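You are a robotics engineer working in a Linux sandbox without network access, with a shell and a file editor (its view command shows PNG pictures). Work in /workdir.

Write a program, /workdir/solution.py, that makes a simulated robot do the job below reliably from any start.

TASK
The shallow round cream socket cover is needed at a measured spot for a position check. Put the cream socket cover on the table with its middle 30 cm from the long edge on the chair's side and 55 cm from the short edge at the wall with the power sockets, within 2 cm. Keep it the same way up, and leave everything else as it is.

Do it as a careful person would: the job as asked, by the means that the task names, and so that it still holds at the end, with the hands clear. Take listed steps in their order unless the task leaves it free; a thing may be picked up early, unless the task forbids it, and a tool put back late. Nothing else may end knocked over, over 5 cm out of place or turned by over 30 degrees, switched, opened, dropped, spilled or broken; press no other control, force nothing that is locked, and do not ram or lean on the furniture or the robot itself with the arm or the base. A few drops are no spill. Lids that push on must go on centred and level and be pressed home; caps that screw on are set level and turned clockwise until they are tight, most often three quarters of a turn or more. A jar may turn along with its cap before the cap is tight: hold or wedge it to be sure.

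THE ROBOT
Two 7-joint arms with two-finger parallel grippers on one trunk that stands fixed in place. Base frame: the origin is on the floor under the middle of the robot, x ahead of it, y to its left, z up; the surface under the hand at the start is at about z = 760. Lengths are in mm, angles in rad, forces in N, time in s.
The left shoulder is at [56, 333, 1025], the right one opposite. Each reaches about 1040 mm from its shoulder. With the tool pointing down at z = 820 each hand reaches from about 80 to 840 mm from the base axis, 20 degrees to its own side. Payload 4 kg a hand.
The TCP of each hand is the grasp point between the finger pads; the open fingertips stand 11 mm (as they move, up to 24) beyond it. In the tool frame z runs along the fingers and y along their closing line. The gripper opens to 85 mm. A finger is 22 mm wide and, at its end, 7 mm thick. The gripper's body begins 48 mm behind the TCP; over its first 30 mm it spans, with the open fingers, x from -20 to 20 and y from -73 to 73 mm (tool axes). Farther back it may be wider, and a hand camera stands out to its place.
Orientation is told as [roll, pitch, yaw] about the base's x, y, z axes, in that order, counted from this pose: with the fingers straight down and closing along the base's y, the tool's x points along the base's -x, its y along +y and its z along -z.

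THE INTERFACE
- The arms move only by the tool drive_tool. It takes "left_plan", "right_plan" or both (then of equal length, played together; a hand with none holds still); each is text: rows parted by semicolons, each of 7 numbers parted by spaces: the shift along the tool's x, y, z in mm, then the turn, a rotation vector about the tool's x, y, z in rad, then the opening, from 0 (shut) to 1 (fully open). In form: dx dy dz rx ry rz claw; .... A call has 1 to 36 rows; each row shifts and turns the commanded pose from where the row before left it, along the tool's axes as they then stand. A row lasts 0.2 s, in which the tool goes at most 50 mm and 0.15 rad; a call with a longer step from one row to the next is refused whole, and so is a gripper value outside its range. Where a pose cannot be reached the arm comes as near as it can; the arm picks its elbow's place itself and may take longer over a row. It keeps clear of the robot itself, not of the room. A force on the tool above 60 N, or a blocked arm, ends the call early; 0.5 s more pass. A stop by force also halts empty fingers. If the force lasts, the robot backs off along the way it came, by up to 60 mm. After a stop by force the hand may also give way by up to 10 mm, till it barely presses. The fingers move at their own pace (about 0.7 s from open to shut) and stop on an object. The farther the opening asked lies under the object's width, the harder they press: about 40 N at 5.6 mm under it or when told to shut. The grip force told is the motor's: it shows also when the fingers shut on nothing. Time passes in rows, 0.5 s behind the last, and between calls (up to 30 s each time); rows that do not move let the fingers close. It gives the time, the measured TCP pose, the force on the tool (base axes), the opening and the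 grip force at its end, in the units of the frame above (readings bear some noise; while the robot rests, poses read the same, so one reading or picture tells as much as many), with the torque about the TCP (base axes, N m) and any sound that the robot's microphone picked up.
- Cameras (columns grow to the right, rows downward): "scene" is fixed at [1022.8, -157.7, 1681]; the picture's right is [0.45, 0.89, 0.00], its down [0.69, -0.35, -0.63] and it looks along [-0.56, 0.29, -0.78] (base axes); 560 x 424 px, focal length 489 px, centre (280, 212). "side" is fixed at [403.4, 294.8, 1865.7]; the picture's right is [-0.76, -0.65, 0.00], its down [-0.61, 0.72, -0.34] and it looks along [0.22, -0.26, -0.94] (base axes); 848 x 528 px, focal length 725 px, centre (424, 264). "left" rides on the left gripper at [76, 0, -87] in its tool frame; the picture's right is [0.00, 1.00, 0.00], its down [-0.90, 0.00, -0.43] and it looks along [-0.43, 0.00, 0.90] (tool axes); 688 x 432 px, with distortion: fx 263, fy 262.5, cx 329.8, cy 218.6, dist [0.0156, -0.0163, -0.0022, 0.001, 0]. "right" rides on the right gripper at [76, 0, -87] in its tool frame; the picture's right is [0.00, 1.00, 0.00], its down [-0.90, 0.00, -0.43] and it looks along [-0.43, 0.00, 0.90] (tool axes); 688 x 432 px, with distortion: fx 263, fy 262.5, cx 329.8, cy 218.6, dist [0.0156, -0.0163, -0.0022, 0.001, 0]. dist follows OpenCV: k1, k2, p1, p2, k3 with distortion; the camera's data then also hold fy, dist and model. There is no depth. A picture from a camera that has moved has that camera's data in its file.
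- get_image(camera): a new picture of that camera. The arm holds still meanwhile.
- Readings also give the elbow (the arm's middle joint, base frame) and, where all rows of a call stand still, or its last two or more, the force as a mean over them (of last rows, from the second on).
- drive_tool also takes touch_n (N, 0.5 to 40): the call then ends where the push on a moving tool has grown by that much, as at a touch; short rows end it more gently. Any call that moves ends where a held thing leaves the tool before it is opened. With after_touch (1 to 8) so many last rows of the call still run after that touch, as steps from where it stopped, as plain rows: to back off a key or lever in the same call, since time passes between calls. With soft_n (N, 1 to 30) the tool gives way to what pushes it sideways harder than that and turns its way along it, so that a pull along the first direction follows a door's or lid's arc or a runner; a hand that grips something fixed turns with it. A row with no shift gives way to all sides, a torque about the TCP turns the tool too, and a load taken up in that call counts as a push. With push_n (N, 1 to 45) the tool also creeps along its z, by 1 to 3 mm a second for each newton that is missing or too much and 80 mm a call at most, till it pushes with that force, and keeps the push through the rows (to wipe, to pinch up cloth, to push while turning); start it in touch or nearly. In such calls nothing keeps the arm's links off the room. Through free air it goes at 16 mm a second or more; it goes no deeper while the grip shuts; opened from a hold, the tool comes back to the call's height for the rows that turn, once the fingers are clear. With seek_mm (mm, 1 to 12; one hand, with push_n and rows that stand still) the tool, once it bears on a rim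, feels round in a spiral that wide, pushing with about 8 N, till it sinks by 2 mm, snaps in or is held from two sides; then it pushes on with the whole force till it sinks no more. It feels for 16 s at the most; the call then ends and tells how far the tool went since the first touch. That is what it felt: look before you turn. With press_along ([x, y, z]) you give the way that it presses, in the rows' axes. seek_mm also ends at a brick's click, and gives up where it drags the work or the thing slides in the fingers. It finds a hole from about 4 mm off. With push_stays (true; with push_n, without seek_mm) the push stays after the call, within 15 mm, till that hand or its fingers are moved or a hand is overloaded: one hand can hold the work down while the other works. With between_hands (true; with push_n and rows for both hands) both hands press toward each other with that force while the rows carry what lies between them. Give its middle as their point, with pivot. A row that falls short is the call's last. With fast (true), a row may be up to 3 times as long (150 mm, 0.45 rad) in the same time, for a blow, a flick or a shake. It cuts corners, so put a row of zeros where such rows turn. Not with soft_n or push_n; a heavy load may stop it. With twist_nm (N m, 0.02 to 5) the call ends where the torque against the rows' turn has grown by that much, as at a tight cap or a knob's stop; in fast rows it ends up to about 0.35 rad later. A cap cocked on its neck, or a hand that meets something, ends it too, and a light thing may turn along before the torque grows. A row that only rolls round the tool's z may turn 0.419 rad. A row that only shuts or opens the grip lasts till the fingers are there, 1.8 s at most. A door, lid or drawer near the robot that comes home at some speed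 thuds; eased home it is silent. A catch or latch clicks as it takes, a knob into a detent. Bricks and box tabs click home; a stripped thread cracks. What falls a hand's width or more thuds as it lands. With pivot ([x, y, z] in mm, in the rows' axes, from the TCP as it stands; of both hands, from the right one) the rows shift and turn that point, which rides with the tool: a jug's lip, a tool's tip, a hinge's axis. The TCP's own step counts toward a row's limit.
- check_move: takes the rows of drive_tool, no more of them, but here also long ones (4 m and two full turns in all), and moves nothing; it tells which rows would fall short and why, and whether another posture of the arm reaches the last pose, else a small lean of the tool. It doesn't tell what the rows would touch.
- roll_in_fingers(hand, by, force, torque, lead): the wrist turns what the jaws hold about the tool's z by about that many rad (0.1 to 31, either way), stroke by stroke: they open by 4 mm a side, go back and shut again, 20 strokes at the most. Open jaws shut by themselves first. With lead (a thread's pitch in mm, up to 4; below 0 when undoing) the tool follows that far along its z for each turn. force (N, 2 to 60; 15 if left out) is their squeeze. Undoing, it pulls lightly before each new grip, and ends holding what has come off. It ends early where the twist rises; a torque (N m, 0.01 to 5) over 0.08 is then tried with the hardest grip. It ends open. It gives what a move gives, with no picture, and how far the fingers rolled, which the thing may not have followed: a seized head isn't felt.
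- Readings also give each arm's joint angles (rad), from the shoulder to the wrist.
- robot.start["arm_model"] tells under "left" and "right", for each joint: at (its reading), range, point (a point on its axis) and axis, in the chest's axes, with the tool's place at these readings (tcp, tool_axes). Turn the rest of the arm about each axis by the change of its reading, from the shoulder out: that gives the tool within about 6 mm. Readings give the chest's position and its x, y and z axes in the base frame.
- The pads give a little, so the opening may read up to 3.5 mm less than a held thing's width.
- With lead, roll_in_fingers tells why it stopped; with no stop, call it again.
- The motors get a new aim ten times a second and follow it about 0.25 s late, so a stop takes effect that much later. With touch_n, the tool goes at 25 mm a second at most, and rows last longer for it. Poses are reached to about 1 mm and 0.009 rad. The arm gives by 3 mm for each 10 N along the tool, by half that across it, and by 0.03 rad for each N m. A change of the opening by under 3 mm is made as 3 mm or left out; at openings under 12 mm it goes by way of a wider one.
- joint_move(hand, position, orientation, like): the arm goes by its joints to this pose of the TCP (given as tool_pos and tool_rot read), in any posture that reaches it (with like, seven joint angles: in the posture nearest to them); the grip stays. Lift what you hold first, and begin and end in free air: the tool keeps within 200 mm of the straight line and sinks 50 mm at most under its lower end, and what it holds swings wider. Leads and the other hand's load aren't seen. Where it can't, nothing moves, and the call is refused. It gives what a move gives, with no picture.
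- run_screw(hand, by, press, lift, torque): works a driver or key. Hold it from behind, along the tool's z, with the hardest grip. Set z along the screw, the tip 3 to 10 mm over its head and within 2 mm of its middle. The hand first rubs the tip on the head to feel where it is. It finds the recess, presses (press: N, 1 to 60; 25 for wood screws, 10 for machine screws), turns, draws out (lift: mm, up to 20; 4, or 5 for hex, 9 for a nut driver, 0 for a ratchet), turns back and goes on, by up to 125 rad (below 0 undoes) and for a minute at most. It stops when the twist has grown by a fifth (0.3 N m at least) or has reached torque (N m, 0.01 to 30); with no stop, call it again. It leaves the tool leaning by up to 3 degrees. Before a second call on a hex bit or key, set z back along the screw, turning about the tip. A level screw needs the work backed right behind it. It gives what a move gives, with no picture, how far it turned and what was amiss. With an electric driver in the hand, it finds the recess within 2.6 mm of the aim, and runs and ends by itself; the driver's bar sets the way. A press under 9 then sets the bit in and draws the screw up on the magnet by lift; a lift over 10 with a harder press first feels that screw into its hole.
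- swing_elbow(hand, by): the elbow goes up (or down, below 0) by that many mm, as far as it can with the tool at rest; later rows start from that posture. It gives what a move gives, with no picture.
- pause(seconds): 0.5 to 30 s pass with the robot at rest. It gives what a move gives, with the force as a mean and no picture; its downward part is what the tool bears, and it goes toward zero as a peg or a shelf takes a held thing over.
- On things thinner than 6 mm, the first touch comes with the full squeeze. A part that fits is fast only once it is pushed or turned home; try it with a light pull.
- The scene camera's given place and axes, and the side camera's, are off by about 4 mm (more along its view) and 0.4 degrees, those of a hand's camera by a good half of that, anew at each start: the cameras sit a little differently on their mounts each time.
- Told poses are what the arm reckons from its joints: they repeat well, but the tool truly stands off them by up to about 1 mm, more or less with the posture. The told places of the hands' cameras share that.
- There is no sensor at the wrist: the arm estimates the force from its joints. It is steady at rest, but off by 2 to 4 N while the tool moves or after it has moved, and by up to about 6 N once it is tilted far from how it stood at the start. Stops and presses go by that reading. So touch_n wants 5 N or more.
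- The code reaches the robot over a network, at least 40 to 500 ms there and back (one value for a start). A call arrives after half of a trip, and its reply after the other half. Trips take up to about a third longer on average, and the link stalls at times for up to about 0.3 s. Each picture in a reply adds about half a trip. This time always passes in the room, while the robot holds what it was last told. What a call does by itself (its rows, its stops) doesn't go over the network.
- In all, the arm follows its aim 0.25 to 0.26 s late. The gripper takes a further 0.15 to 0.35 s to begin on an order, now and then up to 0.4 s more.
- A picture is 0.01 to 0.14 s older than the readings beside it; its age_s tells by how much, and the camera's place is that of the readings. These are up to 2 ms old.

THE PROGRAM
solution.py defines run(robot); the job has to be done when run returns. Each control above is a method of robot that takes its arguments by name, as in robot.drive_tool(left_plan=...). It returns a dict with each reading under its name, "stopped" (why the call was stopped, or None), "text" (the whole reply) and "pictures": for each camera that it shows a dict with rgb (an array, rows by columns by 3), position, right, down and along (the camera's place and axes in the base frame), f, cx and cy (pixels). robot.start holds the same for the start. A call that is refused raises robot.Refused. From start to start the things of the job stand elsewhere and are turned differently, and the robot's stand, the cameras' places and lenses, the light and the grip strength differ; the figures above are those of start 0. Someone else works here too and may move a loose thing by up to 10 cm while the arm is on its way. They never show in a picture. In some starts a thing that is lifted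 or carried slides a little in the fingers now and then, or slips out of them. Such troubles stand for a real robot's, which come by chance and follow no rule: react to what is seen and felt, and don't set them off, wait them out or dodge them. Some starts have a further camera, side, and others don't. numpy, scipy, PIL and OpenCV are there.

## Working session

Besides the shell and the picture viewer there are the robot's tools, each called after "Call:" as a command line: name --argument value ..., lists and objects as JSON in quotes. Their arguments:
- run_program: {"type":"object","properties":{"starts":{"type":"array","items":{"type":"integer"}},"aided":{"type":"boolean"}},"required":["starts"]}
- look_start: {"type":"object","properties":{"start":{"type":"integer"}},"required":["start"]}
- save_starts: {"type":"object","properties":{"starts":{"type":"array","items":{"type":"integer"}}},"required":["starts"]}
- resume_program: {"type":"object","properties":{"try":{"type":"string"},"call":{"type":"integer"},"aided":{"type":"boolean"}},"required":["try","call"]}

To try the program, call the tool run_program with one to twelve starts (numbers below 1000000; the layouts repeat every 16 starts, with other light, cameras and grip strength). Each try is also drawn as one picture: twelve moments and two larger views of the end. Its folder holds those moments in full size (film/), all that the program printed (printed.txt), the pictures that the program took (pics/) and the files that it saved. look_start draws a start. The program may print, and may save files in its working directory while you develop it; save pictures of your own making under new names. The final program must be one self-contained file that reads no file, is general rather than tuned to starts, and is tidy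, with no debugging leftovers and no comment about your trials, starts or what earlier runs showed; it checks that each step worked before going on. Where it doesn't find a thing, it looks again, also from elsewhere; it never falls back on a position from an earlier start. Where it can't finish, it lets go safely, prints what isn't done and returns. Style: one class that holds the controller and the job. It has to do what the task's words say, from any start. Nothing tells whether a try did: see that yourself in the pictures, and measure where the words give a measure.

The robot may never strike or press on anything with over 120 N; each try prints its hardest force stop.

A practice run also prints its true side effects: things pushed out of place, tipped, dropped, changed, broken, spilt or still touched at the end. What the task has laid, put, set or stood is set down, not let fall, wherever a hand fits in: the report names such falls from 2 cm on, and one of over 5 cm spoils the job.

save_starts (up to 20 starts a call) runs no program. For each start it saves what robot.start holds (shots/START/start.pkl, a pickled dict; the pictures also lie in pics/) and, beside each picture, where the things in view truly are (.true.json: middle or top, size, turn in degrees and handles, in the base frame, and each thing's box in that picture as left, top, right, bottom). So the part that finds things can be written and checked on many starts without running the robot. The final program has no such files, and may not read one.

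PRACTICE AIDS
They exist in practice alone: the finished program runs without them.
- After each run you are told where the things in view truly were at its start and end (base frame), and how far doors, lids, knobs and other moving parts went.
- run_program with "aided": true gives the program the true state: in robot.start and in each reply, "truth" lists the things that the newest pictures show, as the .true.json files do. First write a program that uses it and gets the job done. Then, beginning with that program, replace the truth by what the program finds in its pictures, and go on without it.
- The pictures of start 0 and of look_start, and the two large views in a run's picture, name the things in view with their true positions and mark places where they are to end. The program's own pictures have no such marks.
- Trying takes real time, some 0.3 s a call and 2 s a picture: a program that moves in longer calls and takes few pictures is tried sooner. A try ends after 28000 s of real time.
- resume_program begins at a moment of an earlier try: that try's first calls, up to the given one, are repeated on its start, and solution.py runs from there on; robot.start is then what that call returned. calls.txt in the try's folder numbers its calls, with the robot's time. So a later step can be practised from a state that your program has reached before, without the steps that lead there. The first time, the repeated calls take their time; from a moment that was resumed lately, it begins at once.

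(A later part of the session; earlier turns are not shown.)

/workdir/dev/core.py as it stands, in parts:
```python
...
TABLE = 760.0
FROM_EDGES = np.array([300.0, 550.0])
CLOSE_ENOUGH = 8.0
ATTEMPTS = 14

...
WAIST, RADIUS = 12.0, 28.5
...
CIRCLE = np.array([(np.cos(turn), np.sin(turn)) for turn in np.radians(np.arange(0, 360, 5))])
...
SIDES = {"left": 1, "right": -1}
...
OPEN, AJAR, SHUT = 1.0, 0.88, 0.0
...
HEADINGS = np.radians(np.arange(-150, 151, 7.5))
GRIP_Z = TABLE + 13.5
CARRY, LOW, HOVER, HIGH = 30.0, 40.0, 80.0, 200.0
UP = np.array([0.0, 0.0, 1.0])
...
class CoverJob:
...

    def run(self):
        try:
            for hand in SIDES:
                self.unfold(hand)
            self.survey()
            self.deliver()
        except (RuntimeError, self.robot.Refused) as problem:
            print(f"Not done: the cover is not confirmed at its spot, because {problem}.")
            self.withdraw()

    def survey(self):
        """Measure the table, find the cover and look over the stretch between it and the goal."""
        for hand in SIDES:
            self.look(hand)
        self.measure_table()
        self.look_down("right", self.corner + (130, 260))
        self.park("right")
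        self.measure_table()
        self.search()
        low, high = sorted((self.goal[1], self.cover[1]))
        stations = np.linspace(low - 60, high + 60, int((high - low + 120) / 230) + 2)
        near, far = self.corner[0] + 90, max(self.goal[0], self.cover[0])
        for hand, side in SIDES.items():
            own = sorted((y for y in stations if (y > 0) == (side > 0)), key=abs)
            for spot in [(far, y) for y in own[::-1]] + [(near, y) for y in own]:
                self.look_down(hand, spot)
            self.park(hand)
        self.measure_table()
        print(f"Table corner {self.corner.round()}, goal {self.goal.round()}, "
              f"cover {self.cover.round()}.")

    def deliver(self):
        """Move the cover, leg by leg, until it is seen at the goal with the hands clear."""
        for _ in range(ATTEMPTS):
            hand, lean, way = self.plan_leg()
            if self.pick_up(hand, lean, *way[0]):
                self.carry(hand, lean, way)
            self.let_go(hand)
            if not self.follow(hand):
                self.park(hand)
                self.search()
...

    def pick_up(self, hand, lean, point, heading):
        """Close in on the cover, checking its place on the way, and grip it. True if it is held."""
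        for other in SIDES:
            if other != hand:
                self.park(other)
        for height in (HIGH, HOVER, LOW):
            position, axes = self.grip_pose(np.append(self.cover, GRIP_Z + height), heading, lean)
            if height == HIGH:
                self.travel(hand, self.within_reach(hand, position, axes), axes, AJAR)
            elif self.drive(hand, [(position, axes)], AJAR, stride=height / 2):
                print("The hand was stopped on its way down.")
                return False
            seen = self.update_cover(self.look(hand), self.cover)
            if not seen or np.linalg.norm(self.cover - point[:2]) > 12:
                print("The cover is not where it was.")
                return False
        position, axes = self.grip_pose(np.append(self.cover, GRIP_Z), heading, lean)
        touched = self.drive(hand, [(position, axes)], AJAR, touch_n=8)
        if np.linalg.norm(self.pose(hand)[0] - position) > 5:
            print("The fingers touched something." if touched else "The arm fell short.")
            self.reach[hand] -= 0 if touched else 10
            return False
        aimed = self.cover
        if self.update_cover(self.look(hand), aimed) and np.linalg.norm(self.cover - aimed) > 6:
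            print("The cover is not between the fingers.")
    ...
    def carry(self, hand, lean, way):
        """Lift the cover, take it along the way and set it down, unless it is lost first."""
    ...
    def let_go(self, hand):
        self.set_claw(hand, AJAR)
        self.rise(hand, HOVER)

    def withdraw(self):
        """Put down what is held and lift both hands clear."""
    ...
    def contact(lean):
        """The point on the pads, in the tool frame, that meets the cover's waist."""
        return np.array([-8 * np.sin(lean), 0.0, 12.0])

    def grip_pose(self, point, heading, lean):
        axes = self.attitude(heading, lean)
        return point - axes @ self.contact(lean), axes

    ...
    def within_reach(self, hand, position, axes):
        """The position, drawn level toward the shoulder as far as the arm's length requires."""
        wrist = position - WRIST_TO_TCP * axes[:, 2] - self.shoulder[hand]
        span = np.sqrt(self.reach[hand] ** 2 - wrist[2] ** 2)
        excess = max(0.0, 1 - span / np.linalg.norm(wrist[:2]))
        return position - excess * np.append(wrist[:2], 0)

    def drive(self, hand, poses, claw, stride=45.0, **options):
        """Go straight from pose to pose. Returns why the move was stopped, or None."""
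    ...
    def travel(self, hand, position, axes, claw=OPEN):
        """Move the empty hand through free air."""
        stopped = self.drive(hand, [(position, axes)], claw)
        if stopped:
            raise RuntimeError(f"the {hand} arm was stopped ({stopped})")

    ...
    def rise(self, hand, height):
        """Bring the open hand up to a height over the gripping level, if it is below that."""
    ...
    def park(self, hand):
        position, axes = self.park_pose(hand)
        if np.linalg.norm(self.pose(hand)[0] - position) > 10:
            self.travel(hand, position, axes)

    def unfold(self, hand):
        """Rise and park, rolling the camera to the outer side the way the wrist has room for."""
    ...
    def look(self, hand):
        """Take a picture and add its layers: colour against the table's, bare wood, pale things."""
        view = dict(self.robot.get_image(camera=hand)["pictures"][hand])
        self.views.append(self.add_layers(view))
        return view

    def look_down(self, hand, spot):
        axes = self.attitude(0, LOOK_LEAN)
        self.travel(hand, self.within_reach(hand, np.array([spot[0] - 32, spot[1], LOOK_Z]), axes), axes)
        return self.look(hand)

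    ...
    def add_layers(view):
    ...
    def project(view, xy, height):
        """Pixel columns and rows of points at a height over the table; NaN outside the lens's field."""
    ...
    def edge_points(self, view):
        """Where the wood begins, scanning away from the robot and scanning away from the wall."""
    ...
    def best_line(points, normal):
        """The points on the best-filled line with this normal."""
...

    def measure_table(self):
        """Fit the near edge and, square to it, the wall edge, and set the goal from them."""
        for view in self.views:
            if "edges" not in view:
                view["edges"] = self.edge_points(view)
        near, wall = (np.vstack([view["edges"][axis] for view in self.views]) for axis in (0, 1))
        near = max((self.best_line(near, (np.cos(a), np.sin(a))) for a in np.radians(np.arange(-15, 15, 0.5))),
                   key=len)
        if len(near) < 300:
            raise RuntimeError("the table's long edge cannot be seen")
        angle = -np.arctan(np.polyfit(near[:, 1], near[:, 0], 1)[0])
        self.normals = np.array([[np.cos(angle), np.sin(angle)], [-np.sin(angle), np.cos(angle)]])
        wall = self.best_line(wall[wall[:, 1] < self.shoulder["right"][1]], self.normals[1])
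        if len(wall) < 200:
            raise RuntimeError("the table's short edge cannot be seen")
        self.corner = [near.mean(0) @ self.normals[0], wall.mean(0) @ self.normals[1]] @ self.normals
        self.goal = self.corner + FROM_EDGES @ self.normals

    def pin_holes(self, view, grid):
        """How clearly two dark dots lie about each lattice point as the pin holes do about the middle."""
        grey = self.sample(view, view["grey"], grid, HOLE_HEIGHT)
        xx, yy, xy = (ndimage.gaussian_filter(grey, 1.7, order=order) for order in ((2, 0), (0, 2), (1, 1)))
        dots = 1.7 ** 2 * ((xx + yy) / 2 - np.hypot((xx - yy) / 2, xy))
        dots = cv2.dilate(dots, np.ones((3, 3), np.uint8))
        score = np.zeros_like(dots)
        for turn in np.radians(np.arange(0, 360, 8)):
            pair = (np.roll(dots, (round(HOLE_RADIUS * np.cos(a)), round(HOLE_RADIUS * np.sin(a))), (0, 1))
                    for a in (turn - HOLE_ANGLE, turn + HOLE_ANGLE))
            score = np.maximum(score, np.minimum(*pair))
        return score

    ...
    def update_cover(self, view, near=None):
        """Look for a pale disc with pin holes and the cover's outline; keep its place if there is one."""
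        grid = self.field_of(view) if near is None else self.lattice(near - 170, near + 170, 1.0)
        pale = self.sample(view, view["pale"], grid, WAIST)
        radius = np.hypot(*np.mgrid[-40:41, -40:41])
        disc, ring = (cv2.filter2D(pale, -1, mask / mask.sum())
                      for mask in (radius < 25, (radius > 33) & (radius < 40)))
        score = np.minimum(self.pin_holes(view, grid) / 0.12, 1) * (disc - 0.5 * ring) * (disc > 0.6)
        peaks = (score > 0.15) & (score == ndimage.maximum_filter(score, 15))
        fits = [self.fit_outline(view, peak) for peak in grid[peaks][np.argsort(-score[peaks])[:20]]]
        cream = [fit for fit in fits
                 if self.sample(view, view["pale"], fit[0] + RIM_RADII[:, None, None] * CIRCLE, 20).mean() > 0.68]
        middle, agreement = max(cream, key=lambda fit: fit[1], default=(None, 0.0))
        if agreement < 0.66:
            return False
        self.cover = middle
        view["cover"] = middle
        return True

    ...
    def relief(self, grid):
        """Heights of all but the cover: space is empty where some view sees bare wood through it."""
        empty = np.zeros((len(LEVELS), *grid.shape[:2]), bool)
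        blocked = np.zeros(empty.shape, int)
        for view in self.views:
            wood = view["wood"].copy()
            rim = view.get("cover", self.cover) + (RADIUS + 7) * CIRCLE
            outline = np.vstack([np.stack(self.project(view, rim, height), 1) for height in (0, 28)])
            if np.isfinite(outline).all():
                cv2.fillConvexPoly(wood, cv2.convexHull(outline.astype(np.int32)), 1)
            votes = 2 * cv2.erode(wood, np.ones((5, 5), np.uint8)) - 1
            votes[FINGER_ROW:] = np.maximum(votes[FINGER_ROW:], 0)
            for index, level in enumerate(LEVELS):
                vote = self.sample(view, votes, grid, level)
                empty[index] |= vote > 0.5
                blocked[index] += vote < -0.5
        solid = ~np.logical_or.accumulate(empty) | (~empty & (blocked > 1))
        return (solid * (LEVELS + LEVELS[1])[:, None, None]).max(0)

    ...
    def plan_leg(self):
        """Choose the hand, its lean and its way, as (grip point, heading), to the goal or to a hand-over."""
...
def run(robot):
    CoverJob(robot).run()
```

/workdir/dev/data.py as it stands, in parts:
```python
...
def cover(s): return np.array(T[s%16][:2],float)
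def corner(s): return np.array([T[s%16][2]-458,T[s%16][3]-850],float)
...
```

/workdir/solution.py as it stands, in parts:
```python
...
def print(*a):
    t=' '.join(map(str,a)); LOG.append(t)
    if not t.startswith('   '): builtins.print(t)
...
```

View /workdir/dev/o.png

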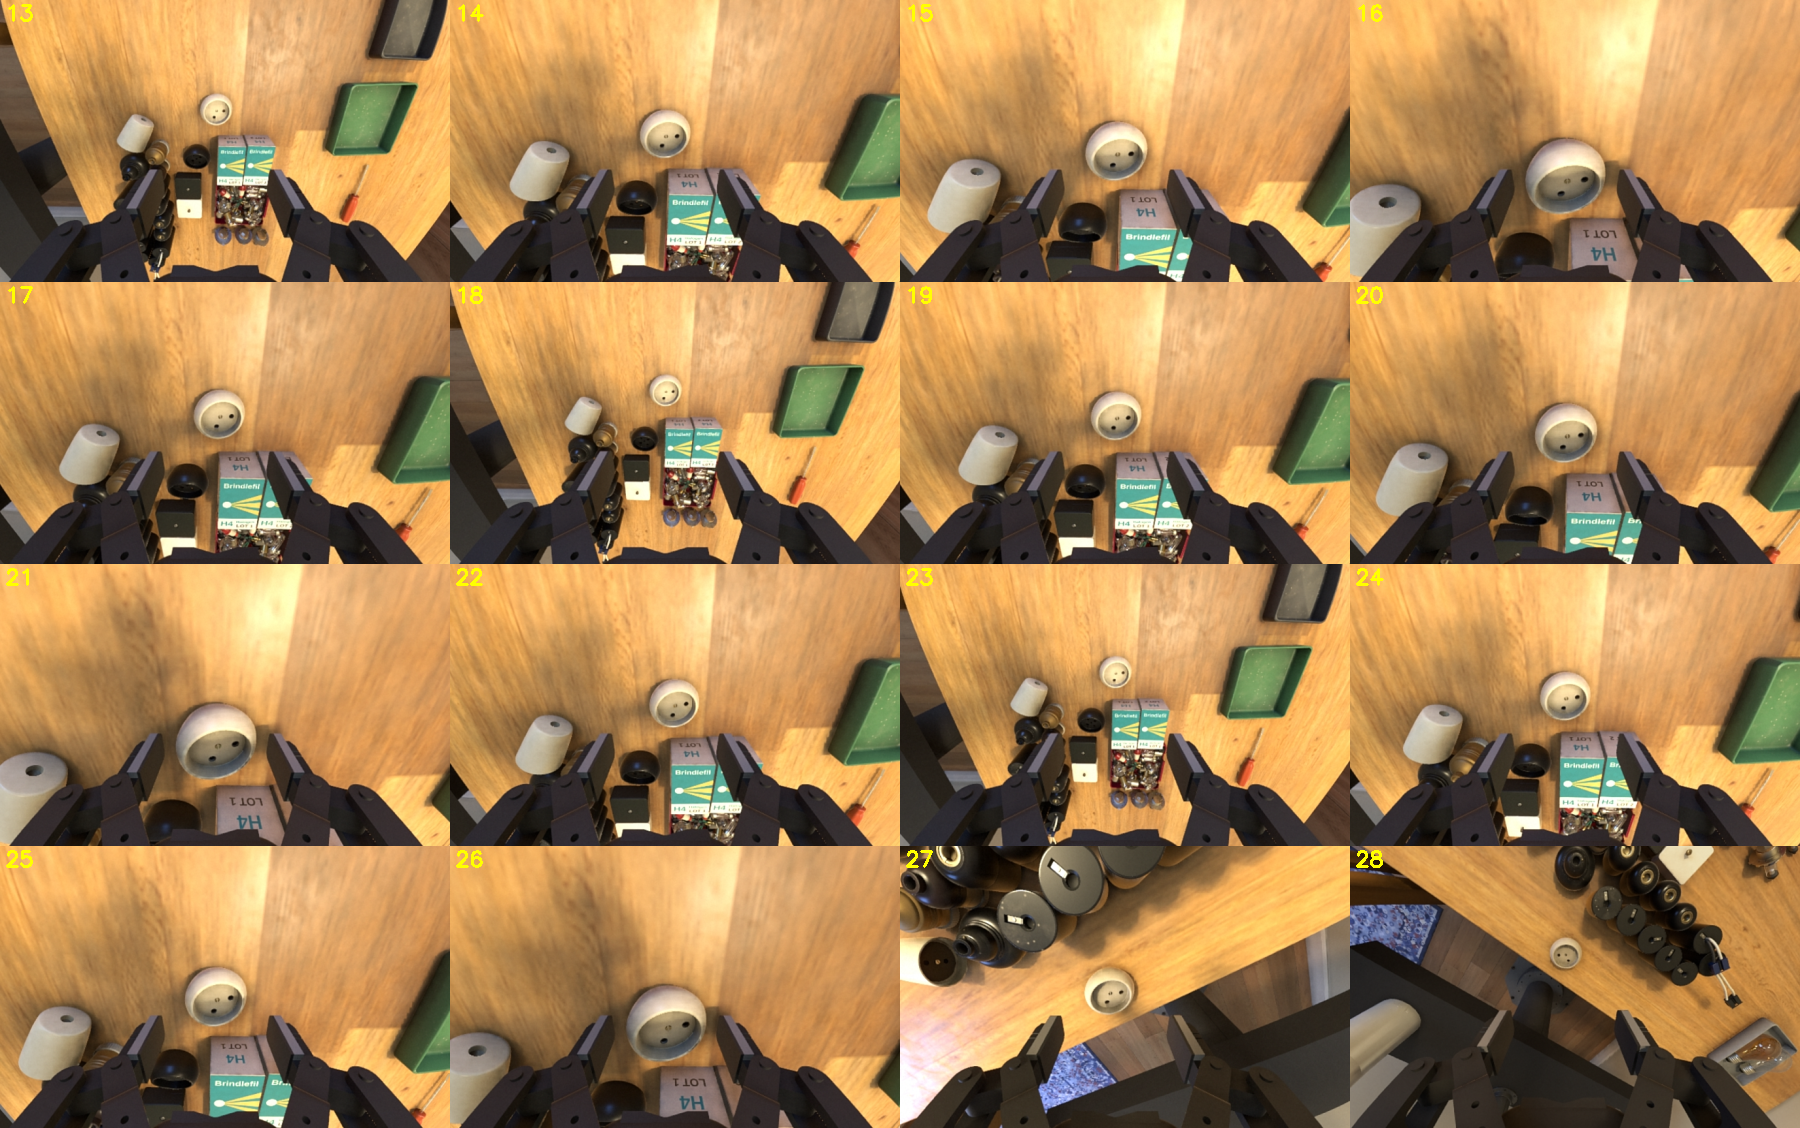

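```bash
cd /workdir && python3 - <<'E'
p='/workdir/dev/core.py'; s=open(p).read()
s=s.replace('GRIP_Z = TABLE + 13.5','GRIP_Z = TABLE + WAIST')
s=s.replace('''        """The point on the pads, in the tool frame, that meets the cover's waist."""
        return np.array([-8 * np.sin(lean), 0.0, 12.0])''','''        """Where in the tool frame the cover's waist lies when the fingertips just clear the table."""
        return np.array([-8 * np.sin(lean), 0.0, 9 + 4 * np.sin(lean)])''')
s=s.replace('30.0, 40.0, 80.0, 200.0','30.0, 45.0, 85.0, 205.0')
open(p,'w').write(s)
E
cat dev/core.py dev/tail.py > solution.py
```

```text
(no output)
```

Call:
run_program --starts '[18,20,29,31,26]'

```text
start 18: the program ran to its end; ended at 102 s after 69 calls; force stops 0; side effects: none; picture: runs/009_start18/film.png
truly, at the start (base frame, mm): 
truly, at the end (base frame, mm): socket cover middle [759.0, -280.0, 775.0], turned -70.0 degrees; oak table top [918.0, 20.0, 760.0], turned 0.0 degrees; amber light bulb middle [592.0, -452.0, 787.0], turned 90.0 degrees; clear light bulb middle [592.0, -518.0, 787.0], turned 90.0 degrees; spare bulb tray middle [590.0, -485.0, 775.0], turned 0.0 degrees; black connector middle [632.0, -252.0, 817.0], turned to -0.0 degrees (shut -70.0, open 70.0); magnifying glass middle [620.0, 555.0, 769.0], turned 165.0 degrees; black connector lead second wire bend middle [639.0, -205.0, 824.0], turned to -0.0 degrees (shut -70.0, open 70.0); blackened light bulb middle [825.0, -503.0, 856.0], turned 90.0 degrees; black connector lead first wire bend middle [643.0, -172.0, 826.0], turned to -0.0 degrees (shut -70.0, open 70.0); blue connector middle [647.0, -157.0, 836.0], turned to -0.0 degrees (shut -70.0, open 70.0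); test lamp switch middle [830.0, -433.0, 804.0], turned to -22.0 degrees (shut -22.0, open 22.0); long-lead lamp holder middle [645.0, -161.0, 793.0], turned 15.0 degrees; sleeve lamp holder middle [610.0, -141.0, 793.0], turned 88.0 degrees; ceiling canopy middle [645.0, 160.0, 782.0], turned 146.0 degrees; blue connector lead first wire bend middle [660.0, -126.0, 828.0], turned to -0.0 degrees (shut -70.0, open 70.0)
truly, parts that move: black connector turns from -70 (shut) to 70 (open) degrees: -0 at the start, -0 to -0 on the way, -0 at the end; black connector lead second wire bend turns from -70 (shut) to 70 (open) degrees: -0 at the start, -0 to -0 on the way, -0 at the end; black connector lead first wire bend turns from -70 (shut) to 70 (open) degrees: -0 at the start, -0 to -0 on the way, -0 at the end; blue connector turns from -70 (shut) to 70 (open) degrees: -0 at the start, -0 to -0 on the way, -0 at the end; test lamp switch turns from -22 (shut) to 22 (open) degrees: -22 at the start, -22 to -22 on the way, -22 at the end; blue connector lead first wire bend turns from -70 (shut) to 70 (open) degrees: -0 at the start, -0 to -0 on the way, -0 at the end; lot one bulb carton flap turns from 0 (shut) to 170 (open) degrees: 0 at the start, 0 to 0 on the way, 0 at the end; lot two bulb carton flap turns from 0 (shut) to 170 (open) degrees: 0 at the start, 0 to 0 on the way, 0 at the end
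Table corner [ 459. -829.], goal [ 759. -279.], cover [797. 230.].
The left hand takes the cover to [550. 220.].
The cover is at [551. 220.].
The right hand takes the cover to [ 759. -279.].
Done: the cover stands 301 mm from the long edge and 548 mm from the short edge.

start 20: the program ran to its end; ended at 102 s after 69 calls; force stops 0; side effects: none; picture: runs/009_start20/film.png
truly, at the start (base frame, mm): 
truly, at the end (base frame, mm): socket cover middle [760.0, -232.0, 775.0], turned -94.0 degrees; oak table top [918.0, 70.0, 760.0], turned 0.0 degrees; clear light bulb middle [592.0, -468.0, 787.0], turned 90.0 degrees; amber light bulb middle [592.0, -402.0, 787.0], turned 90.0 degrees; spare bulb tray middle [590.0, -435.0, 775.0], turned 0.0 degrees; magnifying glass middle [620.0, 605.0, 769.0], turned 165.0 degrees; black connector middle [632.0, -202.0, 817.0], turned to -0.0 degrees (shut -70.0, open 70.0); blackened light bulb middle [825.0, -453.0, 856.0], turned 90.0 degrees; test lamp plug middle [670.0, -763.0, 894.0], turned -180.0 degrees; ceiling canopy middle [645.0, 210.0, 782.0], turned 146.0 degrees; black connector lead second wire bend middle [639.0, -155.0, 824.0], turned to -0.0 degrees (shut -70.0, open 70.0); test lamp cord middle [717.0, -635.0, 778.0]; test lamp switch middle [830.0, -383.0, 804.0], turned to -22.0 degrees (shut -22.0, open 22.0); brass lamp holder cap middle [675.0, 168.0, 804.0], turned 35.0 degrees; black connector lead first wire bend middle [643.0, -122.0, 826.0], turned to -0.0 degrees (shut -70.0, open 70.0); bell lamp holder cap middle [623.0, 133.0, 804.0], turned 50.0 degrees
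truly, parts that move: black connector turns from -70 (shut) to 70 (open) degrees: -0 at the start, -0 to -0 on the way, -0 at the end; black connector lead second wire bend turns from -70 (shut) to 70 (open) degrees: -0 at the start, -0 to -0 on the way, -0 at the end; test lamp switch turns from -22 (shut) to 22 (open) degrees: -22 at the start, -22 to -22 on the way, -22 at the end; black connector lead first wire bend turns from -70 (shut) to 70 (open) degrees: -0 at the start, -0 to -0 on the way, -0 at the end; blue connector turns from -70 (shut) to 70 (open) degrees: -0 at the start, -0 to -0 on the way, -0 at the end; lot one bulb carton flap turns from 0 (shut) to 170 (open) degrees: 0 at the start, 0 to 0 on the way, 0 at the end; lot two bulb carton flap turns from 0 (shut) to 170 (open) degrees: 0 at the start, 0 to 0 on the way, 0 at the end; blue connector lead first wire bend turns from -70 (shut) to 70 (open) degrees: -0 at the start, -0 to -0 on the way, -0 at the end
Table corner [ 459. -781.], goal [ 760. -231.], cover [795. 264.].
The left hand takes the cover to [ 544. -214.].
The cover is at [ 545. -214.].
The right hand takes the cover to [ 760. -231.].
Done: the cover stands 302 mm from the long edge and 549 mm from the short edge.

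start 29: the program ran to its end; ended at 122 s after 69 calls; force stops 0; side effects: none; picture: runs/009_start29/film.png
truly, at the start (base frame, mm): socket cover middle [634.0, 262.0, 775.0], turned 109.0 degrees; oak table top [818.0, 70.0, 760.0], turned 0.0 degrees; black connector middle [532.0, -202.0, 817.0], turned to -0.0 degrees (shut -70.0, open 70.0); black connector lead second wire bend middle [539.0, -155.0, 824.0], turned to -0.0 degrees (shut -70.0, open 70.0); black connector lead first wire bend middle [543.0, -122.0, 826.0], turned to -0.0 degrees (shut -70.0, open 70.0); blue connector middle [547.0, -107.0, 836.0], turned to -0.0 degrees (shut -70.0, open 70.0); amber light bulb middle [492.0, -402.0, 787.0], turned 90.0 degrees; ceiling canopy middle [545.0, 210.0, 782.0], turned 146.0 degrees; long-lead lamp holder middle [545.0, -111.0, 793.0], turned 15.0 degrees; bell lamp holder cap middle [523.0, 133.0, 804.0], turned 50.0 degrees; brass lamp holder cap middle [575.0, 168.0, 804.0], turned 35.0 degrees; blue connector lead first wire bend middle [560.0, -76.0, 828.0], turned to -0.0 degrees (shut -70.0, open 70.0); blackened light bulb middle [725.0, -453.0, 856.0], turned 90.0 degrees; test lamp switch middle [730.0, -383.0, 804.0], turned to -22.0 degrees (shut -22.0, open 22.0); brown lamp holder cap middle [572.0, 128.0, 805.0], turned -160.0 degrees; spare bulb tray middle [490.0, -435.0, 775.0], turned 0.0 degrees
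truly, at the end (base frame, mm): socket cover middle [660.0, -230.0, 775.0], turned 101.0 degrees; oak table top [818.0, 70.0, 760.0], turned 0.0 degrees; clear light bulb middle [492.0, -468.0, 787.0], turned 90.0 degrees; amber light bulb middle [492.0, -402.0, 787.0], turned 90.0 degrees; blackened light bulb middle [725.0, -453.0, 856.0], turned 90.0 degrees; spare bulb tray middle [490.0, -435.0, 775.0], turned 0.0 degrees; test lamp switch middle [730.0, -383.0, 804.0], turned to -22.0 degrees (shut -22.0, open 22.0); black connector middle [532.0, -202.0, 817.0], turned to -0.0 degrees (shut -70.0, open 70.0); magnifying glass middle [520.0, 605.0, 769.0], turned 165.0 degrees; test lamp middle [725.0, -425.0, 795.0], turned 90.0 degrees; test lamp plug middle [570.0, -763.0, 894.0], turned -180.0 degrees; test lamp cord middle [617.0, -635.0, 778.0]; ceiling canopy middle [545.0, 210.0, 782.0], turned 146.0 degrees; black connector lead second wire bend middle [539.0, -155.0, 824.0], turned to -0.0 degrees (shut -70.0, open 70.0); brass lamp holder cap middle [575.0, 168.0, 804.0], turned 35.0 degrees; black connector lead first wire bend middle [543.0, -122.0, 826.0], turned to -0.0 degrees (shut -70.0, open 70.0)
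truly, parts that move: black connector turns from -70 (shut) to 70 (open) degrees: -0 at the start, -0 to -0 on the way, -0 at the end; black connector lead second wire bend turns from -70 (shut) to 70 (open) degrees: -0 at the start, -0 to -0 on the way, -0 at the end; black connector lead first wire bend turns from -70 (shut) to 70 (open) degrees: -0 at the start, -0 to -0 on the way, -0 at the end; blue connector turns from -70 (shut) to 70 (open) degrees: -0 at the start, -0 to -0 on the way, -0 at the end; blue connector lead first wire bend turns from -70 (shut) to 70 (open) degrees: -0 at the start, -0 to -0 on the way, -0 at the end; test lamp switch turns from -22 (shut) to 22 (open) degrees: -22 at the start, -22 to -22 on the way, -22 at the end; lot one bulb carton flap turns from 0 (shut) to 170 (open) degrees: 0 at the start, 0 to 0 on the way, 0 at the end; lot two bulb carton flap turns from 0 (shut) to 170 (open) degrees: 0 at the start, 0 to 0 on the way, 0 at the end
Table corner [ 359. -779.], goal [ 660. -230.], cover [637. 264.].
The left hand takes the cover to [440. 240.].
The cover is at [440. 241.].
The right hand takes the cover to [ 660. -230.].
Done: the cover stands 301 mm from the long edge and 552 mm from the short edge.

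start 31: the program ran to its end; ended at 147 s after 81 calls; force stops 0; side effects: none; picture: runs/009_start31/film.png
truly, at the start (base frame, mm): 
truly, at the end (base frame, mm): socket cover middle [657.0, -176.0, 775.0], turned -59.0 degrees; oak table top [818.0, 120.0, 760.0], turned 0.0 degrees; clear light bulb middle [492.0, -418.0, 787.0], turned 90.0 degrees; blackened light bulb middle [725.0, -403.0, 856.0], turned 90.0 degrees; amber light bulb middle [492.0, -352.0, 787.0], turned 90.0 degrees; spare bulb tray middle [490.0, -385.0, 775.0], turned 0.0 degrees; test lamp plug middle [570.0, -713.0, 894.0], turned -180.0 degrees; ceiling canopy middle [545.0, 260.0, 782.0], turned 146.0 degrees; test lamp cord middle [617.0, -585.0, 778.0]; brass lamp holder cap middle [575.0, 218.0, 804.0], turned 35.0 degrees; test lamp switch middle [730.0, -333.0, 804.0], turned to -22.0 degrees (shut -22.0, open 22.0); test lamp middle [725.0, -375.0, 795.0], turned 90.0 degrees; brass lamp holder middle [575.0, 218.0, 780.0], turned 35.0 degrees; bell lamp holder cap middle [523.0, 183.0, 804.0], turned 50.0 degrees; brown lamp holder cap middle [572.0, 178.0, 805.0], turned -160.0 degrees; magnifying glass middle [520.0, 655.0, 769.0], turned 165.0 degrees
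truly, parts that move: test lamp switch turns from -22 (shut) to 22 (open) degrees: -22 at the start, -22 to -22 on the way, -22 at the end; black connector turns from -70 (shut) to 70 (open) degrees: -0 at the start, -0 to -0 on the way, -0 at the end; lot one bulb carton flap turns from 0 (shut) to 170 (open) degrees: 0 at the start, 0 to 0 on the way, 0 at the end; lot two bulb carton flap turns from 0 (shut) to 170 (open) degrees: 0 at the start, 0 to 0 on the way, 0 at the end; black connector lead second wire bend turns from -70 (shut) to 70 (open) degrees: -0 at the start, -0 to -0 on the way, -0 at the end; black connector lead first wire bend turns from -70 (shut) to 70 (open) degrees: -0 at the start, -0 to -0 on the way, -0 at the end; blue connector turns from -70 (shut) to 70 (open) degrees: -0 at the start, -0 to -0 on the way, -0 at the end; blue connector lead first wire bend turns from -70 (shut) to 70 (open) degrees: -0 at the start, -0 to -0 on the way, -0 at the end
Table corner [ 362. -726.], goal [ 660. -174.], cover [686. 299.].
The left hand takes the cover to [ 442. -147.].
The cover is not where it was.
The cover is at [737. 324.].
The left hand takes the cover to [ 442. -165.].
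The cover is at [ 442. -164.].
The right hand takes the cover to [ 660. -174.].
Done: the cover stands 299 mm from the long edge and 551 mm from the short edge.

start 26: the program ran to its end; ended at 128 s after 82 calls; force stops 0; side effects: none; picture: runs/009_start26/film.png
truly, at the start (base frame, mm): 
truly, at the end (base frame, mm): socket cover middle [759.0, -225.0, 775.0], turned -117.0 degrees; oak table top [918.0, 70.0, 760.0], turned 0.0 degrees; clear light bulb middle [592.0, -468.0, 787.0], turned 90.0 degrees; amber light bulb middle [592.0, -402.0, 787.0], turned 90.0 degrees; spare bulb tray middle [590.0, -435.0, 775.0], turned 0.0 degrees; magnifying glass middle [620.0, 605.0, 769.0], turned 165.0 degrees; blackened light bulb middle [825.0, -453.0, 856.0], turned 90.0 degrees; black connector middle [632.0, -202.0, 817.0], turned to -0.0 degrees (shut -70.0, open 70.0); test lamp plug middle [670.0, -763.0, 894.0], turned -180.0 degrees; ceiling canopy middle [645.0, 210.0, 782.0], turned 146.0 degrees; black connector lead second wire bend middle [639.0, -155.0, 824.0], turned to -0.0 degrees (shut -70.0, open 70.0); test lamp cord middle [717.0, -635.0, 778.0]; test lamp switch middle [830.0, -383.0, 804.0], turned to -22.0 degrees (shut -22.0, open 22.0); brass lamp holder cap middle [675.0, 168.0, 804.0], turned 35.0 degrees; black connector lead first wire bend middle [643.0, -122.0, 826.0], turned to -0.0 degrees (shut -70.0, open 70.0); bell lamp holder cap middle [623.0, 133.0, 804.0], turned 50.0 degrees
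truly, parts that move: black connector turns from -70 (shut) to 70 (open) degrees: -0 at the start, -0 to -0 on the way, -0 at the end; black connector lead second wire bend turns from -70 (shut) to 70 (open) degrees: -0 at the start, -0 to -0 on the way, -0 at the end; test lamp switch turns from -22 (shut) to 22 (open) degrees: -22 at the start, -22 to -22 on the way, -22 at the end; black connector lead first wire bend turns from -70 (shut) to 70 (open) degrees: -0 at the start, -0 to -0 on the way, -0 at the end; lot one bulb carton flap turns from 0 (shut) to 170 (open) degrees: 0 at the start, 0 to 0 on the way, 0 at the end; lot two bulb carton flap turns from 0 (shut) to 170 (open) degrees: 0 at the start, 0 to 0 on the way, 0 at the end; blue connector turns from -70 (shut) to 70 (open) degrees: -0 at the start, -0 to -0 on the way, -0 at the end; blue connector lead first wire bend turns from -70 (shut) to 70 (open) degrees: -0 at the start, -0 to -0 on the way, -0 at the end
Table corner [ 457. -774.], goal [ 758. -225.], cover [846. 247.].
The left hand takes the cover to [537. 235.].
The carry ended early: stopped in row 2 (left hand): the held thing left the tool; the commanded pose is now the measured one
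The cover slipped out.
The cover is at [843. 249.].
The left hand takes the cover to [535. 225.].
The cover is at [532. 225.].
The right hand takes the cover to [ 758. -225.].
Done: the cover stands 301 mm from the long edge and 551 mm from the short edge.
```

```bash
cd /workdir/runs && for s in 18 20 29 31 26; do echo "=== $s"; grep -E 'lean|claw 0.0|drive.*left the tool|touch_n' 009_start$s/log.txt | grep -v '^--' | sed -E 's/ q \[.*elbow \[[^]]*\]//; s/the commanded pose.*//; s/headings.*//; s/: the force on.*//' | cut -c1-190; done
```

```text
=== 18
   lean 10.0 
   [52.9] left drive{'touch_n': 8} err [-0.8  0.5 -0.7] 0.2deg pos [793.3, 232.7, 781.1] w 75.2 F [1.2, -0.9, 1.2]  
   [55.1] left claw 0.0 pos [793.5, 232.8, 781.6] w 56.3 F [1.7, -0.5, 2.8]  
   [62.7] left drive{'touch_n': 6} err [0.3 0.3 2.8] 0.0deg pos [549.6, 220.4, 781.6] w 56.3 F [1.6, -0.9, 1.9] stopped in row 1 (left hand)
   lean 10.0 
   [78.9] right drive{'touch_n': 8} err [-0.2 -1.  -0.8] 0.0deg pos [551.9, 219.8, 781.0] w 75.2 F [-0.7, -0.1, 1.2]  
   [80.8] right claw 0.0 pos [552.4, 220.4, 781.9] w 56.3 F [-0.9, -1.1, 2.9]  
   [93.5] right drive{'touch_n': 6} err [ 1.1 -0.8  3.1] 0.1deg pos [760.3, -280.0, 781.9] w 56.3 F [-1.7, -0.9, 4.2]  
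=== 20
   lean 10.0 
   [51.4] left drive{'touch_n': 8} err [-0.1  0.  -0.1] 0.2deg pos [797.2, 262.9, 781.7] w 75.2 F [-1.1, 1.3, -1.7]  
   [53.5] left claw 0.0 pos [797.1, 262.8, 782.4] w 56.5 F [-0.6, 1.4, -0.5]  
   [66.0] left drive{'touch_n': 6} err [ 1.  -0.3  3.6] 0.2deg pos [545.2, -214.1, 782.4] w 56.5 F [-1.7, 1.1, 1.3]  
   lean 10.0 
   [84.9] right drive{'touch_n': 8} err [-0.2 -0.2  0.1] 0.3deg pos [545.9, -214.5, 781.9] w 75.2 F [-0.1, -0.4, 0.7]  
   [87.1] right claw 0.0 pos [546.0, -214.5, 782.4] w 56.0 F [-0.1, -0.4, 0.8]  
   [93.9] right drive{'touch_n': 6} err [1.4 0.5 3.3] 0.1deg pos [760.7, -231.1, 782.1] w 56.5 F [0.1, -0.7, 4.1]  
=== 29
   lean 0.0 
   [59.6] left drive{'touch_n': 8} err [-0.3 -0.3 -0.6] 0.3deg pos [637.4, 261.5, 780.4] w 75.1 F [-1.2, -1.6, 2.8]  
   [62.5] left claw 0.0 pos [637.4, 261.3, 780.7] w 57.0 F [-1.6, -0.4, 2.0]  
   [71.5] left drive{'touch_n': 6} err [-0.2  0.4  2.8] 0.1deg pos [439.4, 240.6, 780.8] w 57.0 F [-0.7, -1.8, 2.8] stopped in row 1 (left hand)
   lean 0.0 
   [93.0] right drive{'touch_n': 8} err [-0.1  0.3  0.6] 0.1deg pos [435.3, 241.8, 781.6] w 75.1 F [0.3, 1.7, -0.3]  
   [95.8] right claw 0.0 pos [435.3, 241.7, 782.0] w 57.0 F [0.3, 1.4, -0.1]  
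   [109.6] right drive{'touch_n': 6} err [0.1 0.4 3.8] 0.0deg pos [660.5, -229.6, 781.8] w 57.0 F [0.4, 2.0, 1.5] stopped in row 1 (right hand)
=== 31
   lean 0.0 
   lean 0.0 
   [78.5] left drive{'touch_n': 8} err [-0.2  0.8  0.9] 0.3deg pos [735.4, 326.1, 781.9] w 75.3 F [0.5, 0.7, 2.2]  
   [81.6] left claw 0.0 pos [735.9, 325.7, 782.8] w 56.3 F [0.4, 1.0, 4.4]  
   [97.5] left drive{'touch_n': 6} err [ 0.2 -1.  13.1] 0.3deg pos [442.6, -166.3, 791.1] w 53.5 F [1.9, -0.2, 2.1] stopped in row 1 (left hand)
   [99.0] left drive{'touch_n': 9} err [ 0.4 -0.2 13.2] 0.3deg pos [442.8, -165.5, 791.2] w 53.5 F [2.0, -0.2, 1.4] stopped in row 1 (left hand)
   [100.7] left drive{'touch_n': 12} err [ 0.2 -0.7 12.1] 0.4deg pos [442.6, -166.0, 790.1] w 53.5 F [2.0, -0.1, 1.9] stopped in row 1 (left hand)
   lean 0.0 
   [123.0] right drive{'touch_n': 8} err [-0.1  1.  -0.1] 0.2deg pos [444.3, -161.9, 780.9] w 75.3 F [0.7, 1.1, 0.3]  
   [126.0] right claw 0.0 pos [444.5, -162.3, 781.7] w 56.8 F [0.5, 1.1, 0.3]  
   [134.1] right drive{'touch_n': 6} err [0.9 0.6 3.9] 0.2deg pos [661.0, -173.9, 781.9] w 56.8 F [-0.7, 0.8, 3.4]  
=== 26
   lean 40.0 
   [55.6] left drive{'touch_n': 8} err [-0.7 -0.1  0.5] 0.1deg pos [840.8, 251.9, 784.7] w 75.2 F [0.5, 1.2, 0.2]  
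   [58.0] left claw 0.0 pos [840.8, 252.3, 784.2] w 56.4 F [0.1, 1.4, -0.6]  
   [59.3] left drive err [0.3 0.  0.1] 0.1deg pos [841.1, 252.3, 814.3] w 44.8 F [0.3, -0.8, -0.3] stopped in row 2 (left hand): the held thing left the tool; 
   lean 29.999999999999996 
   [73.2] left drive{'touch_n': 8} err [-0.  -0.5 -0. ] 0.2deg pos [842.7, 249.3, 783.5] w 74.8 F [0.5, -0.4, -0.6]  
   [75.6] left claw 0.0 pos [842.8, 249.3, 783.8] w 56.4 F [0.6, 0.0, -0.7]  
   [84.3] left drive{'touch_n': 6} err [ 0.1 -0.7  4.1] 0.3deg pos [535.3, 226.4, 784.6] w 56.0 F [-0.4, 1.0, -0.4] stopped in row 1 (left hand)
   lean 10.0 
   [103.8] right drive{'touch_n': 8} err [-0.3 -0.8  0.1] 0.2deg pos [533.7, 226.3, 781.9] w 75.2 F [1.9, 0.1, 0.6]  
   [106.0] right claw 0.0 pos [533.7, 226.5, 782.1] w 56.8 F [1.9, 0.1, 0.8]  
   [118.3] right drive{'touch_n': 6} err [1.2 0.  3.6] 0.1deg pos [759.1, -224.9, 782.4] w 55.5 F [0.7, 0.5, 3.5]  
```

```bash
cd /workdir && python3 - <<'E'
p='/workdir/dev/core.py'; s=open(p).read()
def rep(a,b):
    global s
    assert s.count(a)==1,(s.count(a),a); s=s.replace(a,b)
def between(a,b,new):
    global s
    i=s.index(a); j=s.index(b,i); s=s[:i]+new+s[j:]
rep('CLOSE_ENOUGH = 8.0\nATTEMPTS = 14','TOLERANCE, TOLERANCE_AFTER_CORRECTING = 8.0, 13.0\nATTEMPTS = 16')
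between('    def run(self):','    def pick_up(','''    def run(self):
        try:
            for hand in SIDES:
                self.unfold(hand)
            self.find_table()
            self.search()
            self.survey()
            self.deliver()
        except (RuntimeError, self.robot.Refused) as problem:
            print(f"Not done: the cover is not confirmed at its spot, because {problem}.")
            self.withdraw()

    def find_table(self):
        """Find the table's corner, from elsewhere if need be, and measure it from close by."""
        for hand in SIDES:
            self.look(hand)
        spots = [(520, -300), (620, -480), (450, -480)]
        while not self.measure_table():
            if not spots:
                raise RuntimeError("the table's edges cannot be seen")
            self.look_down("right", spots.pop(0))
        self.look_down("right", self.corner + (130, 260))
        self.park("right")
        self.measure_table()

    def search(self):
        """Find the cover from the parked hands, or else from all over the table."""
        for hand in SIDES:
            self.park(hand)
            if self.update_cover(self.look(hand)):
                return
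        for hand, side in SIDES.items():
            for x, y in ((720, 330), (800, 150), (650, 50), (480, 150), (550, 380), (750, 520)):
                found = self.update_cover(self.look_down(hand, (x, max(side * y, self.corner[1] + 260))))
                if found:
                    break
            self.park(hand)
            if found:
                return
        raise RuntimeError("it cannot be seen standing the right way up")

    def survey(self):
        """Look straight down on the stretch of table between the cover and the goal."""
        low, high = sorted((self.goal[1], self.cover[1]))
        stations = np.linspace(low - 60, high + 60, int((high - low + 120) / 230) + 2)
        near, far = self.corner[0] + 90, max(self.goal[0], self.cover[0])
        for hand, side in SIDES.items():
            own = sorted((y for y in stations if (y > 0) == (side > 0)), key=abs)
            for spot in [(far, y) for y in own[::-1]] + [(near, y) for y in own]:
                self.look_down(hand, spot)
            self.park(hand)
        self.measure_table()
        print(f"Table corner {self.corner.round()}, goal {self.goal.round()}, cover {self.cover.round()}.")

    def deliver(self):
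        """Move the cover, leg by leg, until it is seen at the goal with the hands clear."""
        for _ in range(ATTEMPTS):
            correcting = np.linalg.norm(self.cover - self.goal) < 2 * TOLERANCE
            hand, lean, way = self.plan_leg()
            if self.pick_up(hand, lean, *way[0]):
                self.carry(hand, lean, way)
            self.let_go(hand)
            self.find_again(hand)
            tolerance = TOLERANCE_AFTER_CORRECTING if correcting else TOLERANCE
            if np.linalg.norm(self.cover - self.goal) < tolerance and self.confirm(hand):
                return
            print(f"The cover is at {self.cover.round()}.")
        raise RuntimeError(f"it was still off after {ATTEMPTS} attempts")

    def find_again(self, hand):
        """Find the cover near where it was: from where the hand is, then from above, then anywhere."""
        seen = self.update_cover(self.look(hand), self.cover)
        self.rise(hand, HIGH)
        for shift in ((-40, 0), (-100, 60)):
            seen = seen or self.update_cover(self.look_down(hand, self.cover + shift), self.cover)
        if not seen:
            self.park(hand)
            self.search()

    def confirm(self, hand):
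        """Clear the hand away and see that the cover has stayed where it was put."""
        placed = self.cover
        seen = self.update_cover(self.look_down(hand, placed - (60, 0)), placed)
        self.park(hand)
        if not seen:
            self.search()
        if np.linalg.norm(self.cover - placed) > 15:
            return False
        edge, wall = self.normals @ (placed - self.corner)
        print(f"Done: the cover stands {edge:.0f} mm from the long edge and {wall:.0f} mm from the short edge.")
        return True

''')
between('        for height in (HIGH, HOVER, LOW):','        position, axes = self.grip_pose(np.append(self.cover, GRIP_Z), heading','''        sightings = 0
        for height in (HIGH, HOVER, LOW):
            position, axes = self.grip_pose(np.append(self.cover, GRIP_Z + height), heading, lean)
            if height == HIGH:
                self.travel(hand, self.within_reach(hand, position, axes), axes, AJAR)
            elif self.drive(hand, [(position, axes)], AJAR, stride=height / 2):
                print("The hand was stopped on its way down.")
                return False
            sightings += self.update_cover(self.look(hand), self.cover)
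            if np.linalg.norm(self.cover - point[:2]) > 12 or (height != HIGH and not sightings):
                print("The cover is not where it was.")
                return False
''')
rep('''        view = dict(self.robot.get_image(camera=hand)["pictures"][hand])
        self.views.append(self.add_layers(view))
''','''        view = dict(self.robot.get_image(camera=hand)["pictures"][hand], cover=self.cover)
        self.views.append(self.add_layers(view))
''')
rep('''        self.cover = middle
        view["cover"] = middle
''','''        self.cover = view["cover"] = middle
''')
between('            rim = view.get("cover"','            votes = 2 *','''            if view["cover"] is not None:
                rim = view["cover"] + (RADIUS + 7) * CIRCLE
                outline = np.vstack([np.stack(self.project(view, rim, height), 1) for height in (0, 28)])
                if np.isfinite(outline).all():
                    cv2.fillConvexPoly(wood, cv2.convexHull(outline.astype(np.int32)), 1)
''')
between('    def measure_table(self):','    def pin_holes(','''    def measure_table(self):
        """Fit the near edge and, square to it, the wall edge, and set the goal. True if both are seen."""
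        for view in self.views:
            if "edges" not in view:
                view["edges"] = self.edge_points(view)
        near, wall = (np.vstack([view["edges"][axis] for view in self.views]) for axis in (0, 1))
        angles = np.radians(np.arange(-15, 15, 0.5))
        near = max((self.best_line(near, (np.cos(angle), np.sin(angle))) for angle in angles), key=len)
        if len(near) < 300:
            return False
        angle = -np.arctan(np.polyfit(near[:, 1], near[:, 0], 1)[0])
        normals = np.array([[np.cos(angle), np.sin(angle)], [-np.sin(angle), np.cos(angle)]])
        wall = self.best_line(wall[wall[:, 1] < self.shoulder["right"][1]], normals[1])
        if len(wall) < 250:
            return False
        self.normals = normals
        self.corner = [near.mean(0) @ normals[0], wall.mean(0) @ normals[1]] @ normals
        self.goal = self.corner + FROM_EDGES @ normals
        return True

''')
open(p,'w').write(s)
E
cp dev/core.py solution.py; python3 - <<'E'
import json,glob
seen={}
for f in glob.glob('/workdir/shots/0/pics/*.true.json'):
    d=json.load(open(f)); d=d if isinstance(d,list) else d.get('things',d)
    for t in d: seen[(t['name'],tuple(t.get('centre') or t.get('top') or ()))]=t
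for t in seen.values():
    c=t.get('centre')
    if c: print(t['name'],round(c[0]-360),round(c[1]+730),round(c[2]-760),t.get('size'),t.get('turn',t.get('yaw')),end=' | ')
print(list(seen.values())[0])
E
```

```text
Traceback (most recent call last):
  File "<stdin>", line 9, in <module>
IndexError: list index out of range
```

```bash
cd /workdir && python3 - <<'E'
import json,glob,sys
sys.path.insert(0,'dev'); from data import corner
seen={}
for f in glob.glob('/workdir/shots/*/pics/*.true.json'):
    s=int(f.split('/')[3]); c0=corner(s)
    d=json.load(open(f))
    for t in d:
        c=t.get('centre')
        if c: seen[(t['name'],round((c[0]-c0[0])/3),round((c[1]-c0[1])/3))]=(t,c[0]-c0[0],c[1]-c0[1])
out=[]
for t,x,y in seen.values():
    if t['name']=='socket cover' and t['size'][2]<32: continue
    if x<620 and 150<y<1500: out.append((t['name'],x,y,t['centre'][2]-760,t.get('size'),t.get('yaw',t.get('turn'))))
for o in sorted(out,key=lambda o:o[2]): print(*o,sep=',',end=' | ')
print(t)
import pickle; pickle.dump(out,open('dev/things.pkl','wb'))
E
```

```text
Traceback (most recent call last):
  File "<stdin>", line 8, in <module>
AttributeError: 'str' object has no attribute 'get'
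```

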